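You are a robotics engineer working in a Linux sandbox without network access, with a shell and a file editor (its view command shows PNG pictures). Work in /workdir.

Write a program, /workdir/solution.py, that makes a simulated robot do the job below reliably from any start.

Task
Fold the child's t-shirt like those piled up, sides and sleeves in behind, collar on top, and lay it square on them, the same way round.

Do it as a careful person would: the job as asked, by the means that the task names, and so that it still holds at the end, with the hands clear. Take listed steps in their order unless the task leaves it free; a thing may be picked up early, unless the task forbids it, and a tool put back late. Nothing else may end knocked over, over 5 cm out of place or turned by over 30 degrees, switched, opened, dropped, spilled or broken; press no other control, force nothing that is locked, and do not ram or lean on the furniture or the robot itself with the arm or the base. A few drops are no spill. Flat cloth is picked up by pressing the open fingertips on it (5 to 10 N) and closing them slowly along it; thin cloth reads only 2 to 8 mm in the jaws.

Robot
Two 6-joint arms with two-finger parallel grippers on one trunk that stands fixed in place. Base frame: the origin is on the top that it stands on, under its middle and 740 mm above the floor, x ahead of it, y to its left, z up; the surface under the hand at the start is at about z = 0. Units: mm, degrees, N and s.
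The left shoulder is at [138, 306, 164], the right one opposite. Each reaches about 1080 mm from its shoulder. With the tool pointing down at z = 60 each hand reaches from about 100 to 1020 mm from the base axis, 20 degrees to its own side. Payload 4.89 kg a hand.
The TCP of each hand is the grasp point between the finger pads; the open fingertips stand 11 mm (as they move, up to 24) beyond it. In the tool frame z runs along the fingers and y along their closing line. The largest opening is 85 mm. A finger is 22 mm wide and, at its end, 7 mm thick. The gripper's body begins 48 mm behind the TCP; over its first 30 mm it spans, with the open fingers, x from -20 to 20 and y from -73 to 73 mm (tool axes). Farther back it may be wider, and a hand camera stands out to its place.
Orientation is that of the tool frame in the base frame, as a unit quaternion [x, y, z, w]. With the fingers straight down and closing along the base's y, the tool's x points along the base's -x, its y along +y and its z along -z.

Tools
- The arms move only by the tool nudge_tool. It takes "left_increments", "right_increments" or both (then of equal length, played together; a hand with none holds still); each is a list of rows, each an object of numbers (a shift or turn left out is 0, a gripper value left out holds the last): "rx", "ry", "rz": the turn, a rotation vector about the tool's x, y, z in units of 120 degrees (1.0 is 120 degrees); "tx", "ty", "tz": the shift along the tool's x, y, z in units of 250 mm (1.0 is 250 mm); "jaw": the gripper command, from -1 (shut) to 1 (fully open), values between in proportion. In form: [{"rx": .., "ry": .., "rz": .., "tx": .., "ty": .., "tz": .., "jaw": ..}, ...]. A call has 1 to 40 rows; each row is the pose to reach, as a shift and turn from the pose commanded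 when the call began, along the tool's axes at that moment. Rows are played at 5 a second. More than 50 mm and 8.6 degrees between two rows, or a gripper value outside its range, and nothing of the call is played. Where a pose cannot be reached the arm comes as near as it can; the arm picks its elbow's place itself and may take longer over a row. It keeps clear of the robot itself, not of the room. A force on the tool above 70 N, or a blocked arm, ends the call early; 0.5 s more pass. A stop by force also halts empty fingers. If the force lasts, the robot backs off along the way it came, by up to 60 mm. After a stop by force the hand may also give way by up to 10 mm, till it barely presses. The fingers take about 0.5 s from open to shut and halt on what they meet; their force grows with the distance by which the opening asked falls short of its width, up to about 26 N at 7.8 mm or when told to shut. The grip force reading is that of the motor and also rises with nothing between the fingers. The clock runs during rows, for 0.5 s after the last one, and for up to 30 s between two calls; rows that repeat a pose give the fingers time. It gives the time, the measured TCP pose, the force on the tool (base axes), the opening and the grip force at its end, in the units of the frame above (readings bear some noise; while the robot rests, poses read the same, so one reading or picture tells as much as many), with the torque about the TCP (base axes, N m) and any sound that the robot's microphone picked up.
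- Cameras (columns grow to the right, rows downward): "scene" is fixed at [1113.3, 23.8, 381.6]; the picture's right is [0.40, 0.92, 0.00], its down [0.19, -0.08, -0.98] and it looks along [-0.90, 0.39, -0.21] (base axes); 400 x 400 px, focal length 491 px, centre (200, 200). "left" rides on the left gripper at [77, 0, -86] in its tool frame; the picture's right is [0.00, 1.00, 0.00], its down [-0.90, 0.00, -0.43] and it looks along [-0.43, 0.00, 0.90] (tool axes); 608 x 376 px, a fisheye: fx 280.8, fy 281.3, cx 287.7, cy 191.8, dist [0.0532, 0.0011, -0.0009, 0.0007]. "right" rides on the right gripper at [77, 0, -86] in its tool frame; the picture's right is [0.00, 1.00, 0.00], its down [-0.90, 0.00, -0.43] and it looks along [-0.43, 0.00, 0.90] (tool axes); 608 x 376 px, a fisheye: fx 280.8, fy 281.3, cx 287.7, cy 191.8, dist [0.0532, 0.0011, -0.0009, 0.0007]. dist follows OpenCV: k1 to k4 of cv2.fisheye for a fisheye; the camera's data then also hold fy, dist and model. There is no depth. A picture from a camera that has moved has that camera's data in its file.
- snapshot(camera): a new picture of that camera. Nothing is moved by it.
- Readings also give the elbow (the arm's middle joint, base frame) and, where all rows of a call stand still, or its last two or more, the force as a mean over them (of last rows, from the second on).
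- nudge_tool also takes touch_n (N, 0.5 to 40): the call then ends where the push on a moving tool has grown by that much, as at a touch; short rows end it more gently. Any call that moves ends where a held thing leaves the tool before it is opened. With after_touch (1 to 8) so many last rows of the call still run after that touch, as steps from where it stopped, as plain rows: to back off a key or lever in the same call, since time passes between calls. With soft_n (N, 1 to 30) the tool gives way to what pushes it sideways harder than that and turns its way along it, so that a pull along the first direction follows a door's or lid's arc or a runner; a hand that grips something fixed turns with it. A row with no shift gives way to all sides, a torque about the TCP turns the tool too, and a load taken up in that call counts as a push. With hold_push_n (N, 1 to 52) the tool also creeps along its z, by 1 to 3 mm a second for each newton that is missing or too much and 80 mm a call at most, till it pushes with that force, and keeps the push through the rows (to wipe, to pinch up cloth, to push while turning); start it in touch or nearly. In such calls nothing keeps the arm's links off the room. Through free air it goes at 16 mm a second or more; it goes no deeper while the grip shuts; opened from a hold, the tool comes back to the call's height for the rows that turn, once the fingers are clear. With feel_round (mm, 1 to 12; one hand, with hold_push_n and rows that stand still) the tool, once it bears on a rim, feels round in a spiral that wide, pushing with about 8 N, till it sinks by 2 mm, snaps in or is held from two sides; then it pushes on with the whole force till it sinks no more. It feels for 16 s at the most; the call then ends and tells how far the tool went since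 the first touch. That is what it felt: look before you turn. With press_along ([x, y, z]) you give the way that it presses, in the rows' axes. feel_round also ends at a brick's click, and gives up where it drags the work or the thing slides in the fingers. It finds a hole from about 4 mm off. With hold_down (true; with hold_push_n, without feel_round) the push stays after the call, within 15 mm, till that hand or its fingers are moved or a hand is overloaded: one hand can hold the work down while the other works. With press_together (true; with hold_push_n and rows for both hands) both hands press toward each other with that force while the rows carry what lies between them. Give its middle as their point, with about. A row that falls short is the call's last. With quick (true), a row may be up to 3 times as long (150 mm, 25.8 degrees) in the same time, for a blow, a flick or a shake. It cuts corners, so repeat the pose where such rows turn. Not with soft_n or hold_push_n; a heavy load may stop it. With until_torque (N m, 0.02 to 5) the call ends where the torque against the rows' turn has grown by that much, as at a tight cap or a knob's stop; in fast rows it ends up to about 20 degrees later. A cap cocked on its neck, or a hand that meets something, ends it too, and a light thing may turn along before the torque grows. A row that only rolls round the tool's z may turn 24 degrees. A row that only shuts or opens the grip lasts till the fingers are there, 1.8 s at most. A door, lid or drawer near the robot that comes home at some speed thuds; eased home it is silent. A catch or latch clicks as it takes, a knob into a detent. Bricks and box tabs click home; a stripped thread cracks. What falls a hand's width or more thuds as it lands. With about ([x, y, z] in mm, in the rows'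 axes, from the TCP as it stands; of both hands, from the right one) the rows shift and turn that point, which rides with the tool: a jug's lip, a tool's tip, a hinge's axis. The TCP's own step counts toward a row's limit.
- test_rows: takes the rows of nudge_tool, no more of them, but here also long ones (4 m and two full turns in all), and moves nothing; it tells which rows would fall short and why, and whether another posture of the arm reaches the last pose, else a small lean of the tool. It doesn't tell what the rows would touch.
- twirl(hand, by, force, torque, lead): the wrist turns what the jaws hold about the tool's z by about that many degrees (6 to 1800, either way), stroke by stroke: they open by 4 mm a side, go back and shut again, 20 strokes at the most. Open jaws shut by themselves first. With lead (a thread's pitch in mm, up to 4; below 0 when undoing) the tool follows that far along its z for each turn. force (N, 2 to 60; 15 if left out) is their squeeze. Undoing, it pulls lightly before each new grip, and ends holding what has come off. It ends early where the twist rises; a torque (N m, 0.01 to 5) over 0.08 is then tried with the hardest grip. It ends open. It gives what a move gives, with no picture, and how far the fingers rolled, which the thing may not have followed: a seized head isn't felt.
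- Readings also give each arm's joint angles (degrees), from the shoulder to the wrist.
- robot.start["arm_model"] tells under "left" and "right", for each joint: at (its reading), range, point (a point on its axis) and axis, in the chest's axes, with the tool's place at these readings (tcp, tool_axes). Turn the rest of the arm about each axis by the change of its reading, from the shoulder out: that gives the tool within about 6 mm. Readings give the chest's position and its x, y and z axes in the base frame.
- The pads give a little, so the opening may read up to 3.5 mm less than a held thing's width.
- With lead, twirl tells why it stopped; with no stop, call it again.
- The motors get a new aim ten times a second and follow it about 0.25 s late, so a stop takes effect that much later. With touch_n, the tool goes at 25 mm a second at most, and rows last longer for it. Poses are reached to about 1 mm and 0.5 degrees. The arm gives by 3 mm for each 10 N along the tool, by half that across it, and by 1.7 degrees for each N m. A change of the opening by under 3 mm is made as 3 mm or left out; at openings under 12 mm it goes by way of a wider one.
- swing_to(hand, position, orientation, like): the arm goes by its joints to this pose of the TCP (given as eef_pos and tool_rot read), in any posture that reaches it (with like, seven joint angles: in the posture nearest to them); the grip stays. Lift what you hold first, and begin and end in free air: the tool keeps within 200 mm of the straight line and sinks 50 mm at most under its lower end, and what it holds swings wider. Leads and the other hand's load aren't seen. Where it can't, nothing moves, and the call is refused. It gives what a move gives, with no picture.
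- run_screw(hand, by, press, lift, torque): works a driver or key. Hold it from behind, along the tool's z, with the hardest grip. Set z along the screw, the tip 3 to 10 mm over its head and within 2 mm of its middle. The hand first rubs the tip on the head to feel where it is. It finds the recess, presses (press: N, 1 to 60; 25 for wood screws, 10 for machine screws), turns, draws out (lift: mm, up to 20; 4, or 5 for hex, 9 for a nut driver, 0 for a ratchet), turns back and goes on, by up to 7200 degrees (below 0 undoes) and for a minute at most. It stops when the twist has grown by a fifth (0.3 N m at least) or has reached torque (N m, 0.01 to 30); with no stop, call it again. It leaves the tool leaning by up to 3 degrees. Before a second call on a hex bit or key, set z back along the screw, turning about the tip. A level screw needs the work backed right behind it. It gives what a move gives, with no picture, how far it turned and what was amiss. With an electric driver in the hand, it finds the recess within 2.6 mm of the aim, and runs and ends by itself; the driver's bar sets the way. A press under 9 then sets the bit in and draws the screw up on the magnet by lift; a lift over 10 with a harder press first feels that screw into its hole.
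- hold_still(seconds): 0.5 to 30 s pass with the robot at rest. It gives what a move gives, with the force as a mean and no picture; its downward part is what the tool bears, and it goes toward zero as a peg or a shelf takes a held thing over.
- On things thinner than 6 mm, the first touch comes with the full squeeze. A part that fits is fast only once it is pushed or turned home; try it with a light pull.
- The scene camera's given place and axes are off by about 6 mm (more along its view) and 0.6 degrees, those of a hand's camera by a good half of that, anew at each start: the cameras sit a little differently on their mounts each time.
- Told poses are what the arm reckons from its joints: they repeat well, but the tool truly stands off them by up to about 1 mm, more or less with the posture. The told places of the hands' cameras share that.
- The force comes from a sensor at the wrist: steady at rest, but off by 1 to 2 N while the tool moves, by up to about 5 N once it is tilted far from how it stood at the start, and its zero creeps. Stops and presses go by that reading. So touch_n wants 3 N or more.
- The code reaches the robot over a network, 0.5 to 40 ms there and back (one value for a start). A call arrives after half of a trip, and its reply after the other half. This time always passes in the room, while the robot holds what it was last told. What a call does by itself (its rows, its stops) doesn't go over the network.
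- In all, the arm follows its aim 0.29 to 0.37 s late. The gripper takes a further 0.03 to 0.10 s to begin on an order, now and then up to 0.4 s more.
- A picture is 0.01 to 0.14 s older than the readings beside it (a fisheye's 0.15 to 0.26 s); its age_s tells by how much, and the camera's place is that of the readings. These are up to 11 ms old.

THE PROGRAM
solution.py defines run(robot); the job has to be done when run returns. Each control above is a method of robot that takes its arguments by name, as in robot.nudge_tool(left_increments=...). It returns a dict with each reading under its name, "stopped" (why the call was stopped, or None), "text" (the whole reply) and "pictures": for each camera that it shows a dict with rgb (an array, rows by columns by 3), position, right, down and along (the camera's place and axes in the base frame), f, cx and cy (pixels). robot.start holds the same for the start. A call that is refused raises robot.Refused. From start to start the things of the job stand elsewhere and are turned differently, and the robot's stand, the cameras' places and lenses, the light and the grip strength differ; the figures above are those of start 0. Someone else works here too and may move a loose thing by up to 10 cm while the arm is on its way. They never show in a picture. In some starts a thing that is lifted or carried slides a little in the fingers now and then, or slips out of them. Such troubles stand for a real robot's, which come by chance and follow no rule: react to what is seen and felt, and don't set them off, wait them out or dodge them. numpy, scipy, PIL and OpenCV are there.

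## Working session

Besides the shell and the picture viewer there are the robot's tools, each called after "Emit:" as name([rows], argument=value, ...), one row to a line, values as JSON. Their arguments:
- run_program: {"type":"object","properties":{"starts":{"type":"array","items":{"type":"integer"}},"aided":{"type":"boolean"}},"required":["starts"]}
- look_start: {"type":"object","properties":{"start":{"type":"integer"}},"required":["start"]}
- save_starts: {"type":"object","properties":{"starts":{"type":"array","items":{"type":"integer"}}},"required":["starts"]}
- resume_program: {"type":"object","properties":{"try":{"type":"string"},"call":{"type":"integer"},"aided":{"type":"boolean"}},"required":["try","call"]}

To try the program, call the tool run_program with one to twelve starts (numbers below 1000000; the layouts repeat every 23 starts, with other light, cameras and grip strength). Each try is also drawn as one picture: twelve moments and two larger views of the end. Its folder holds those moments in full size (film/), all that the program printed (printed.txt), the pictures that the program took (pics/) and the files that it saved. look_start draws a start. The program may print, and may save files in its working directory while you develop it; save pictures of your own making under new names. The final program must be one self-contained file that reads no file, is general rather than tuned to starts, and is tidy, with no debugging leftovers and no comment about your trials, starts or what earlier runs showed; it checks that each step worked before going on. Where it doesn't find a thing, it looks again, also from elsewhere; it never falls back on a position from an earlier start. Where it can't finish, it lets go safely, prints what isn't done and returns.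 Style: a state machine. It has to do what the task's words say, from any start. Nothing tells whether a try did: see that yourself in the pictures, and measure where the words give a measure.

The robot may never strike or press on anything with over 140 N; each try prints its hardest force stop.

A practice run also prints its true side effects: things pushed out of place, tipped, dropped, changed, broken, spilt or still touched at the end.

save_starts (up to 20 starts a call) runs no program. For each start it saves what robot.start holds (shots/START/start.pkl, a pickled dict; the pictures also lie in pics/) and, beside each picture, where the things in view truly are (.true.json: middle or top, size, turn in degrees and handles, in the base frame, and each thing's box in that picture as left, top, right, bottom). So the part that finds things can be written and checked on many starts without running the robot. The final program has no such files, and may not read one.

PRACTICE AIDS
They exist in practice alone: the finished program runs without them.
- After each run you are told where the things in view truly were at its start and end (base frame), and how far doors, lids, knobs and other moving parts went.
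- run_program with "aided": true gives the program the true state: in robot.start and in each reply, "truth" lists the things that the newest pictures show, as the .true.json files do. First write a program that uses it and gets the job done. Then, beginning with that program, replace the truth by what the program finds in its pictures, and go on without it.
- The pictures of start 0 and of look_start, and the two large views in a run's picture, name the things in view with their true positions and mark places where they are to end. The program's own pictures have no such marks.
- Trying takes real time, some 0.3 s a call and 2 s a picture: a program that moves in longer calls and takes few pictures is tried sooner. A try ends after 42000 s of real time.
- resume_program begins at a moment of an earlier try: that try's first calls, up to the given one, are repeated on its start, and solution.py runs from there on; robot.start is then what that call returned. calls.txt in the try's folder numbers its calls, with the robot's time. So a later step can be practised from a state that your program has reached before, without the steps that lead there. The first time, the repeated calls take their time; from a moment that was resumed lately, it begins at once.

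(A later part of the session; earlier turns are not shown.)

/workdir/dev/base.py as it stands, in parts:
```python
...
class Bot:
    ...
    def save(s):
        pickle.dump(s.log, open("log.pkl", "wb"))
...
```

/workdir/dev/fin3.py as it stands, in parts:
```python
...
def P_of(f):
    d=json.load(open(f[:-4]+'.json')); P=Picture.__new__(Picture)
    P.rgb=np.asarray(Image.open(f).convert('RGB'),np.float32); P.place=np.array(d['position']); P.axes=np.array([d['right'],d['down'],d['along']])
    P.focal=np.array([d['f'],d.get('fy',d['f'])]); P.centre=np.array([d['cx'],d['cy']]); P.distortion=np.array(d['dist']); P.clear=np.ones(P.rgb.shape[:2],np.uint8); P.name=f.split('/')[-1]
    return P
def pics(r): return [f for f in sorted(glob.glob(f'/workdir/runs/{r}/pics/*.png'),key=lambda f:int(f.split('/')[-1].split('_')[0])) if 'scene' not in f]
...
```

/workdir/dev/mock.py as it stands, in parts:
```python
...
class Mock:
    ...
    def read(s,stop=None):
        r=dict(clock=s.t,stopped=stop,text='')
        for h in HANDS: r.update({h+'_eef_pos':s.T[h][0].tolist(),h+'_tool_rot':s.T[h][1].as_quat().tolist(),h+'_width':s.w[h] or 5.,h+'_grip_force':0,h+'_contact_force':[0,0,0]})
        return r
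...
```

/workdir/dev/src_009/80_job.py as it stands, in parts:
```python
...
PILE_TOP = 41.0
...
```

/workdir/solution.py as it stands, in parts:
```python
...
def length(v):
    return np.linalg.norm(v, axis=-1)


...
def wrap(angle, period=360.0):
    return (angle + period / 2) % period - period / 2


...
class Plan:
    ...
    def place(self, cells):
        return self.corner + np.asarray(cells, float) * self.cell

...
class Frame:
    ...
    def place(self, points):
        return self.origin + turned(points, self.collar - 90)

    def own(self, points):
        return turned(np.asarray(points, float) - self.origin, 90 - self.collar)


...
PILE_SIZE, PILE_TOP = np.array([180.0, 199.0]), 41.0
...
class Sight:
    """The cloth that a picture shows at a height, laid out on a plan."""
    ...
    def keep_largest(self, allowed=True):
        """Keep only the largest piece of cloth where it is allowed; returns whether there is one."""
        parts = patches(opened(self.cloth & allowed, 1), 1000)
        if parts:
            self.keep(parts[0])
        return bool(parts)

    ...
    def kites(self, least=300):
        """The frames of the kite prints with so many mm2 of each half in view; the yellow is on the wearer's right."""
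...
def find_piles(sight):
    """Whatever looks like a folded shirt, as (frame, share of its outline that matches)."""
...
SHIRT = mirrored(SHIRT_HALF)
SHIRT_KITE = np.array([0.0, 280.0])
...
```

View /workdir/view/a.png

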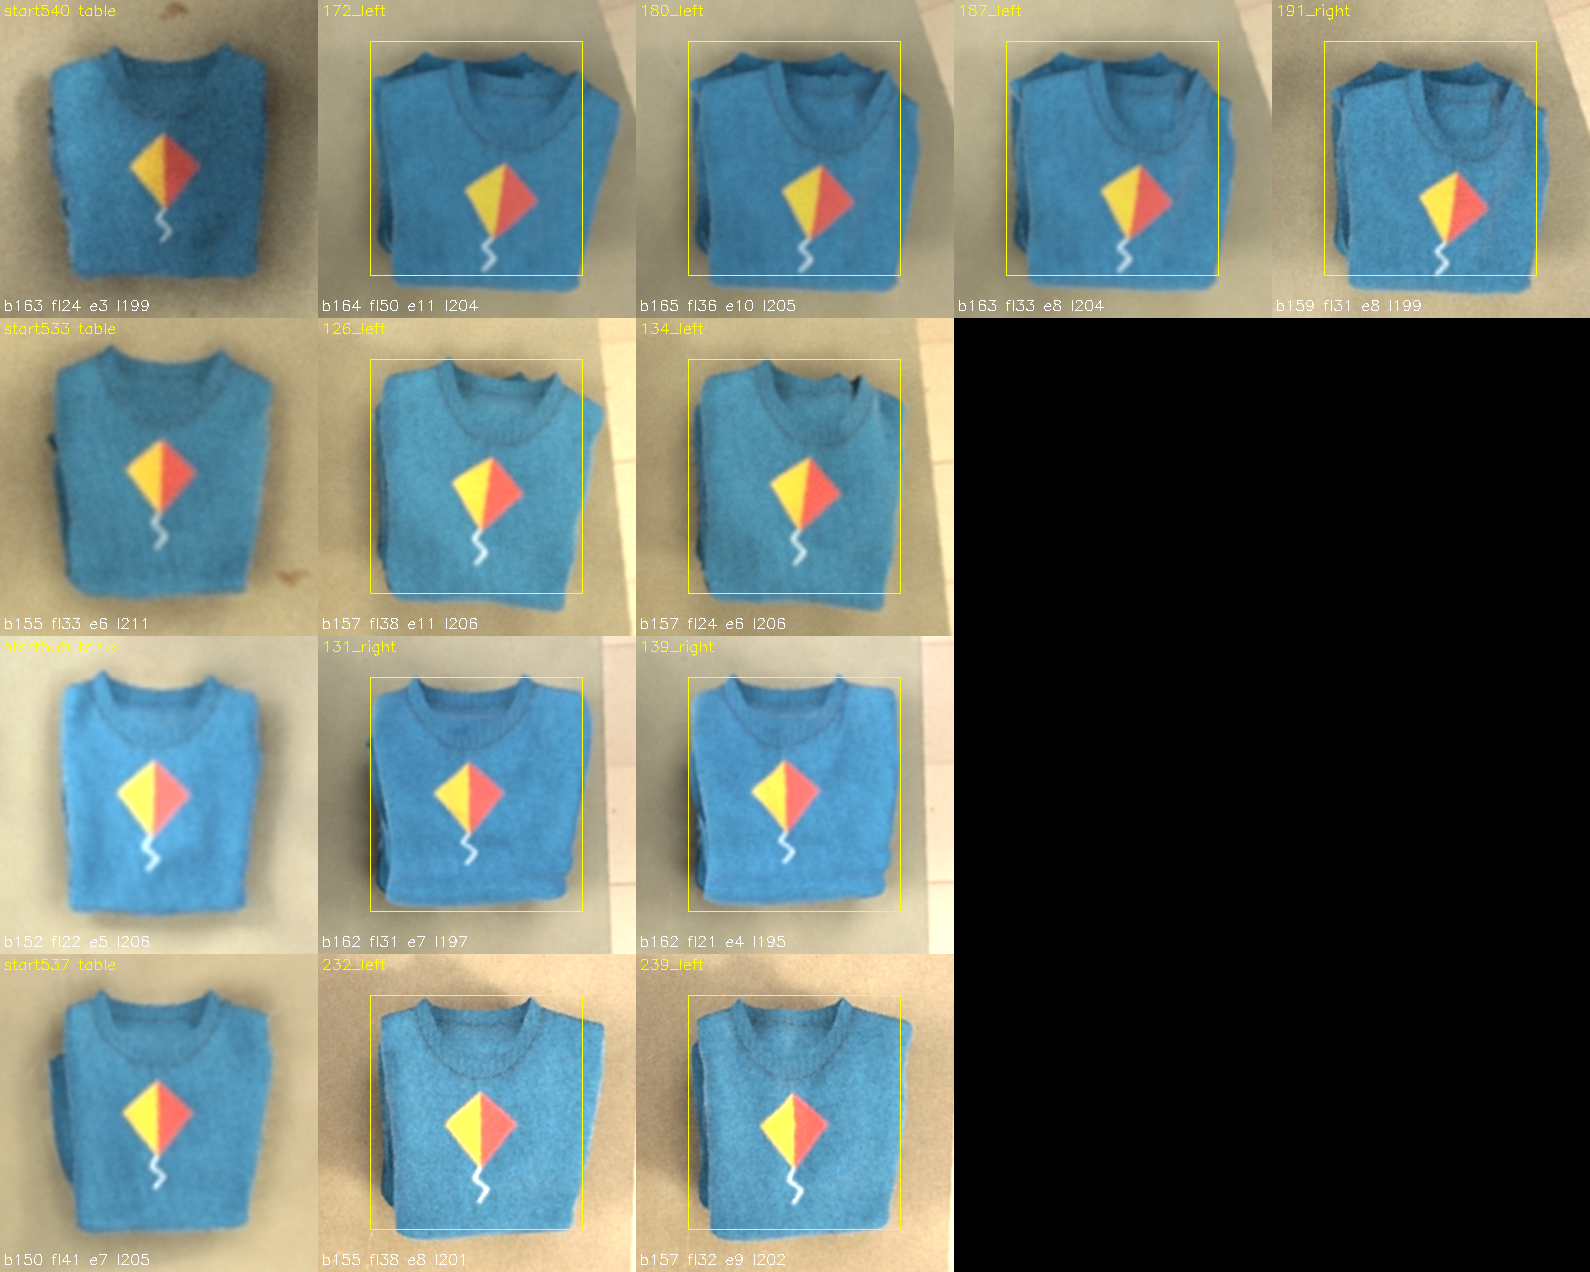

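```bash
cd /workdir/dev; cat > t59.py <<'EOF'
from fin3 import *
import os
from multiprocessing import Pool
def one(r):
    seq=[]
    for f in pics(r)[::-1]:
        P=P_of(f)
        if P.place[2]>500: break
        if P.place[2]>380: seq.append(P)
    seq=seq[::-1]; P=seq[0]
    F=min(find_piles(Sight(P,P.place[:2],400,PILE_TOP-5)),key=lambda p:length(p[0].origin-P.place[:2]))[0]
    F=max(find_piles(Sight(P,F.origin,260,PILE_TOP-5)),key=lambda p:p[1])[0]
    out=[]
    for P in seq[1:3]:
        S=Sight(P,F.origin,260,PILE_TOP+16); S.keep_largest(); K=S.kites()[0]
        out.append((*F.own(K.origin),wrap(K.collar-F.collar)))
    return out[-1][1],r[9:],int(r[9:])%23,np.round(out).astype(int).tolist()
rs=[r for r in sorted(os.listdir('/workdir/runs')) if r[:3] in('027','028','029','030','031')]
print('SHIRT_KITE',SHIRT_KITE,'top',SHIRT[:,1].max(),'PILE',PILE_SIZE)
with Pool(2) as p:
    for x in sorted(p.map(one,rs)): print(*x[1:])
EOF
OMP_NUM_THREADS=1 timeout 560 python t59.py; grep -n "PILE_KITE\|^PILE\|^SHIRT_KITE" ../solution.py; ls -ld --time-style=full-iso ../runs/031_start*/printed.txt ../src/80_job.py | awk '{print $7,$9}'
```

```text
SHIRT_KITE [  0. 280.] top 380.0 PILE [180. 199.]
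540 11 [[20, -34, -9], [19, -35, -8]]
462 2 [[15, -22, -6], [13, -21, -1]]
529 0 [[-3, -16, 0], [-3, -15, 0]]
447 10 [[-1, -12, 2], [-10, -14, 7]]
537 8 [[3, -12, 0], [-1, -14, 5]]
440 3 [[4, -13, -4], [3, -14, -7]]
487 4 [[2, -14, -3], [1, -13, -5]]
533 4 [[8, -12, -9], [8, -13, -9]]
457 20 [[11, -12, 4], [10, -12, 4]]
534 5 [[0, -13, 2], [0, -12, 0]]
479 19 [[-7, -13, 3], [-6, -12, 3]]
528 22 [[-10, -8, 0], [7, -12, -5]]
517 11 [[2, -11, 15], [1, -12, 19]]
454 17 [[5, -10, -4], [6, -10, -4]]
468 8 [[-1, -10, -2], [-1, -10, -2]]
453 16 [[2, -10, -7], [1, -10, -7]]
473 13 [[6, -7, 2], [0, -10, 1]]
509 3 [[-8, -10, 0], [-8, -10, 1]]
483 0 [[7, -10, 1], [6, -10, -2]]
522 16 [[4, -8, -1], [5, -9, -3]]
449 12 [[-2, -9, 5], [-2, -9, 7]]
488 5 [[-8, -8, 7], [-9, -9, 8]]
538 9 [[8, -8, 3], [5, -9, 4]]
532 3 [[7, -8, -4], [5, -8, -7]]
530 1 [[3, -8, -1], [3, -8, 0]]
507 1 [[4, -8, -2], [4, -7, 1]]
450 13 [[-7, -9, -1], [-8, -7, -3]]
518 12 [[6, -6, -2], [6, -6, -4]]
461 1 [[0, -5, 2], [-1, -5, 1]]
448 11 [[-1, -6, -4], [0, -5, -4]]
493 10 [[0, -5, -1], [0, -5, -1]]
465 5 [[12, -5, 0], [11, -5, 0]]
496 13 [[-4, -5, 0], [-5, -5, -1]]
467 7 [[-1, -1, -1], [-12, -5, 1]]
492 9 [[1, -4, 0], [1, -4, 0]]
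503 20 [[2, -5, 1], [0, -4, 2]]
519 13 [[-3, -4, 8], [-2, -3, 5]]
459 22 [[6, -3, -1], [6, -3, 0]]
511 5 [[-15, -2, 11], [-14, -2, 12]]
475 15 [[10, -3, -5], [9, -2, -5]]
478 18 [[-3, -3, 6], [-2, -2, 5]]
501 18 [[-7, -2, 7], [-7, -1, 7]]
474 14 [[-1, -2, 2], [-2, -1, 2]]
481 21 [[-1, -1, -4], [-1, 0, -3]]
464 4 [[-5, 0, 1], [-5, 0, 2]]
539 10 [[-8, 0, -1], [-7, 0, -1]]
525 19 [[3, -1, -4], [3, 0, -4]]
443 6 [[-4, 5, 2], [-17, 1, 3]]
535 6 [[-7, -1, 1], [-8, 1, 1]]
446 9 [[11, 3, -2], [7, 1, 1]]
437 0 [[7, 1, 0], [7, 2, -1]]
531 2 [[8, 2, -5], [6, 2, -5]]
514 8 [[-3, 2, -2], [-3, 2, 0]]
536 7 [[7, 3, -1], [6, 3, -2]]
523 17 [[1, 8, 2], [7, 5, 3]]
512 6 [[-5, 7, 2], [-13, 6, 5]]
500:PILE_SIZE, PILE_TOP = np.array([180.0, 199.0]), 41.0
501:PILE_OUTLINE = mirrored([(68, -94), (82, -83), (85, 58), (76, 73), (52, 83), (45, 92), (20, 84), (1, 82)])
502:PILE_KITE = np.array([0.0, -10.0])
612:        frame, match = sight.settle(resample(PILE_OUTLINE, 6), Frame(kite.place(-PILE_KITE), kite.collar), (-10, 0, 10))
613:        if match > 0.4 and length(frame.own(kite.origin) - PILE_KITE) < 25:
623:SHIRT_KITE = np.array([0.0, 280.0])
08:58:19.447822029 ../runs/031_start529/printed.txt
08:50:17.824322683 ../runs/031_start530/printed.txt
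08:50:19.302756314 ../runs/031_start531/printed.txt
08:49:33.745380548 ../runs/031_start532/printed.txt
08:51:55.807012384 ../runs/031_start533/printed.txt
09:36:39.979383455 ../runs/031_start534/printed.txt
08:52:51.267336463 ../runs/031_start535/printed.txt
08:51:02.342858588 ../runs/031_start536/printed.txt
09:37:22.464349961 ../runs/031_start537/printed.txt
08:53:38.649600942 ../runs/031_start538/printed.txt
08:51:34.279982436 ../runs/031_start539/printed.txt
09:07:54.205469519 ../runs/031_start540/printed.txt
07:56:31.701790278 ../src/80_job.py
```

```bash
cd /workdir; python - <<'EOF'
from PIL import Image
ims=[Image.open(f'runs/031_start{s}/film.png').crop((0,600,1280,1000)) for s in (533,534,535,537)]
o=Image.new('RGB',(1280,1600))
for i,m in enumerate(ims): o.paste(m,(0,400*i))
o.save('view/ends_031.png')
EOF
python -c "import ast;ast.parse(open('solution.py').read());print('parses')"; md5sum solution.py runs/031_start529/solution.py; grep -n "^import\|^from" solution.py; grep -niE "start [0-9]|trial|debug|todo|truth|open\(" solution.py
```

```text
parses
87d8f8513beb0273cb4473fe72934cfd  solution.py
87d8f8513beb0273cb4473fe72934cfd  runs/031_start529/solution.py
13:import collections
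14:import contextlib
15:import copy
16:import functools
17:import itertools
18:import math
20:import cv2
21:import numpy as np
22:from scipy import ndimage, optimize
23:from scipy.spatial import cKDTree
24:from scipy.spatial.transform import Rotation
```

View /workdir/view/ends_031.png

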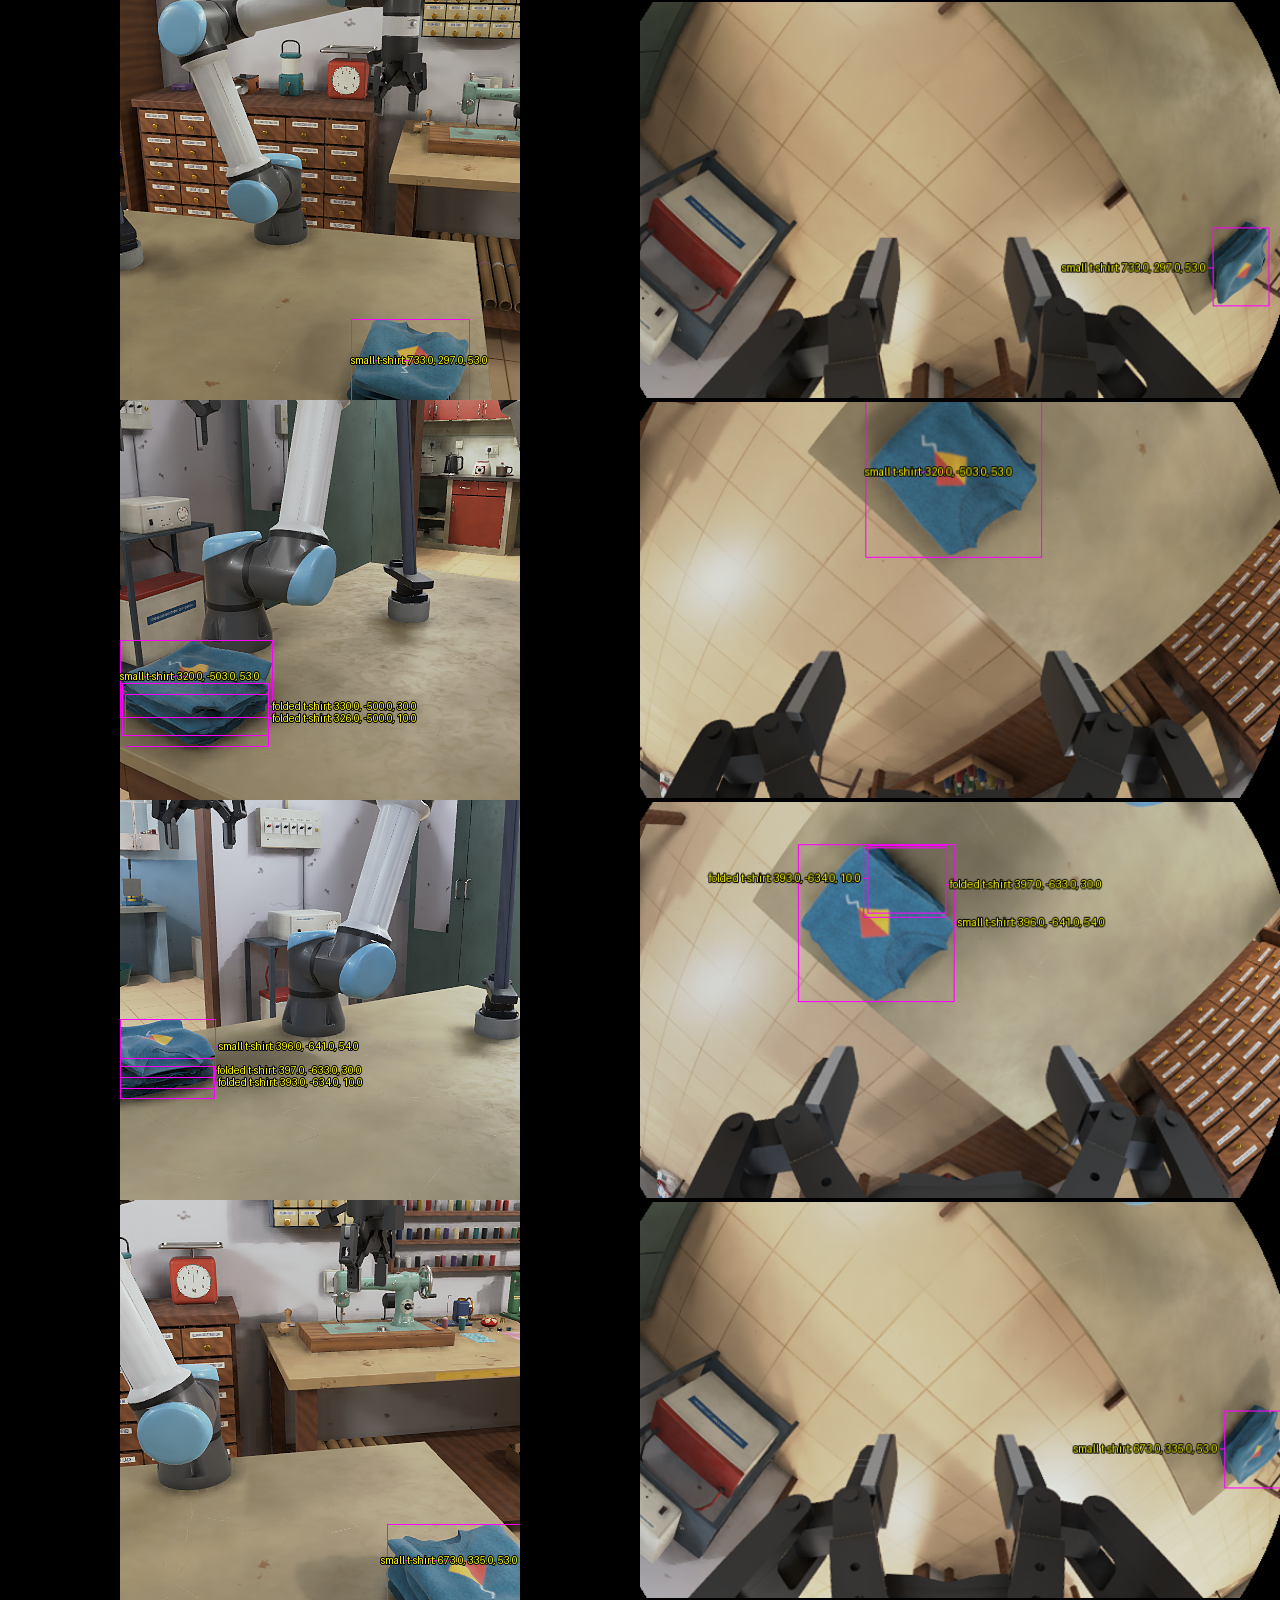

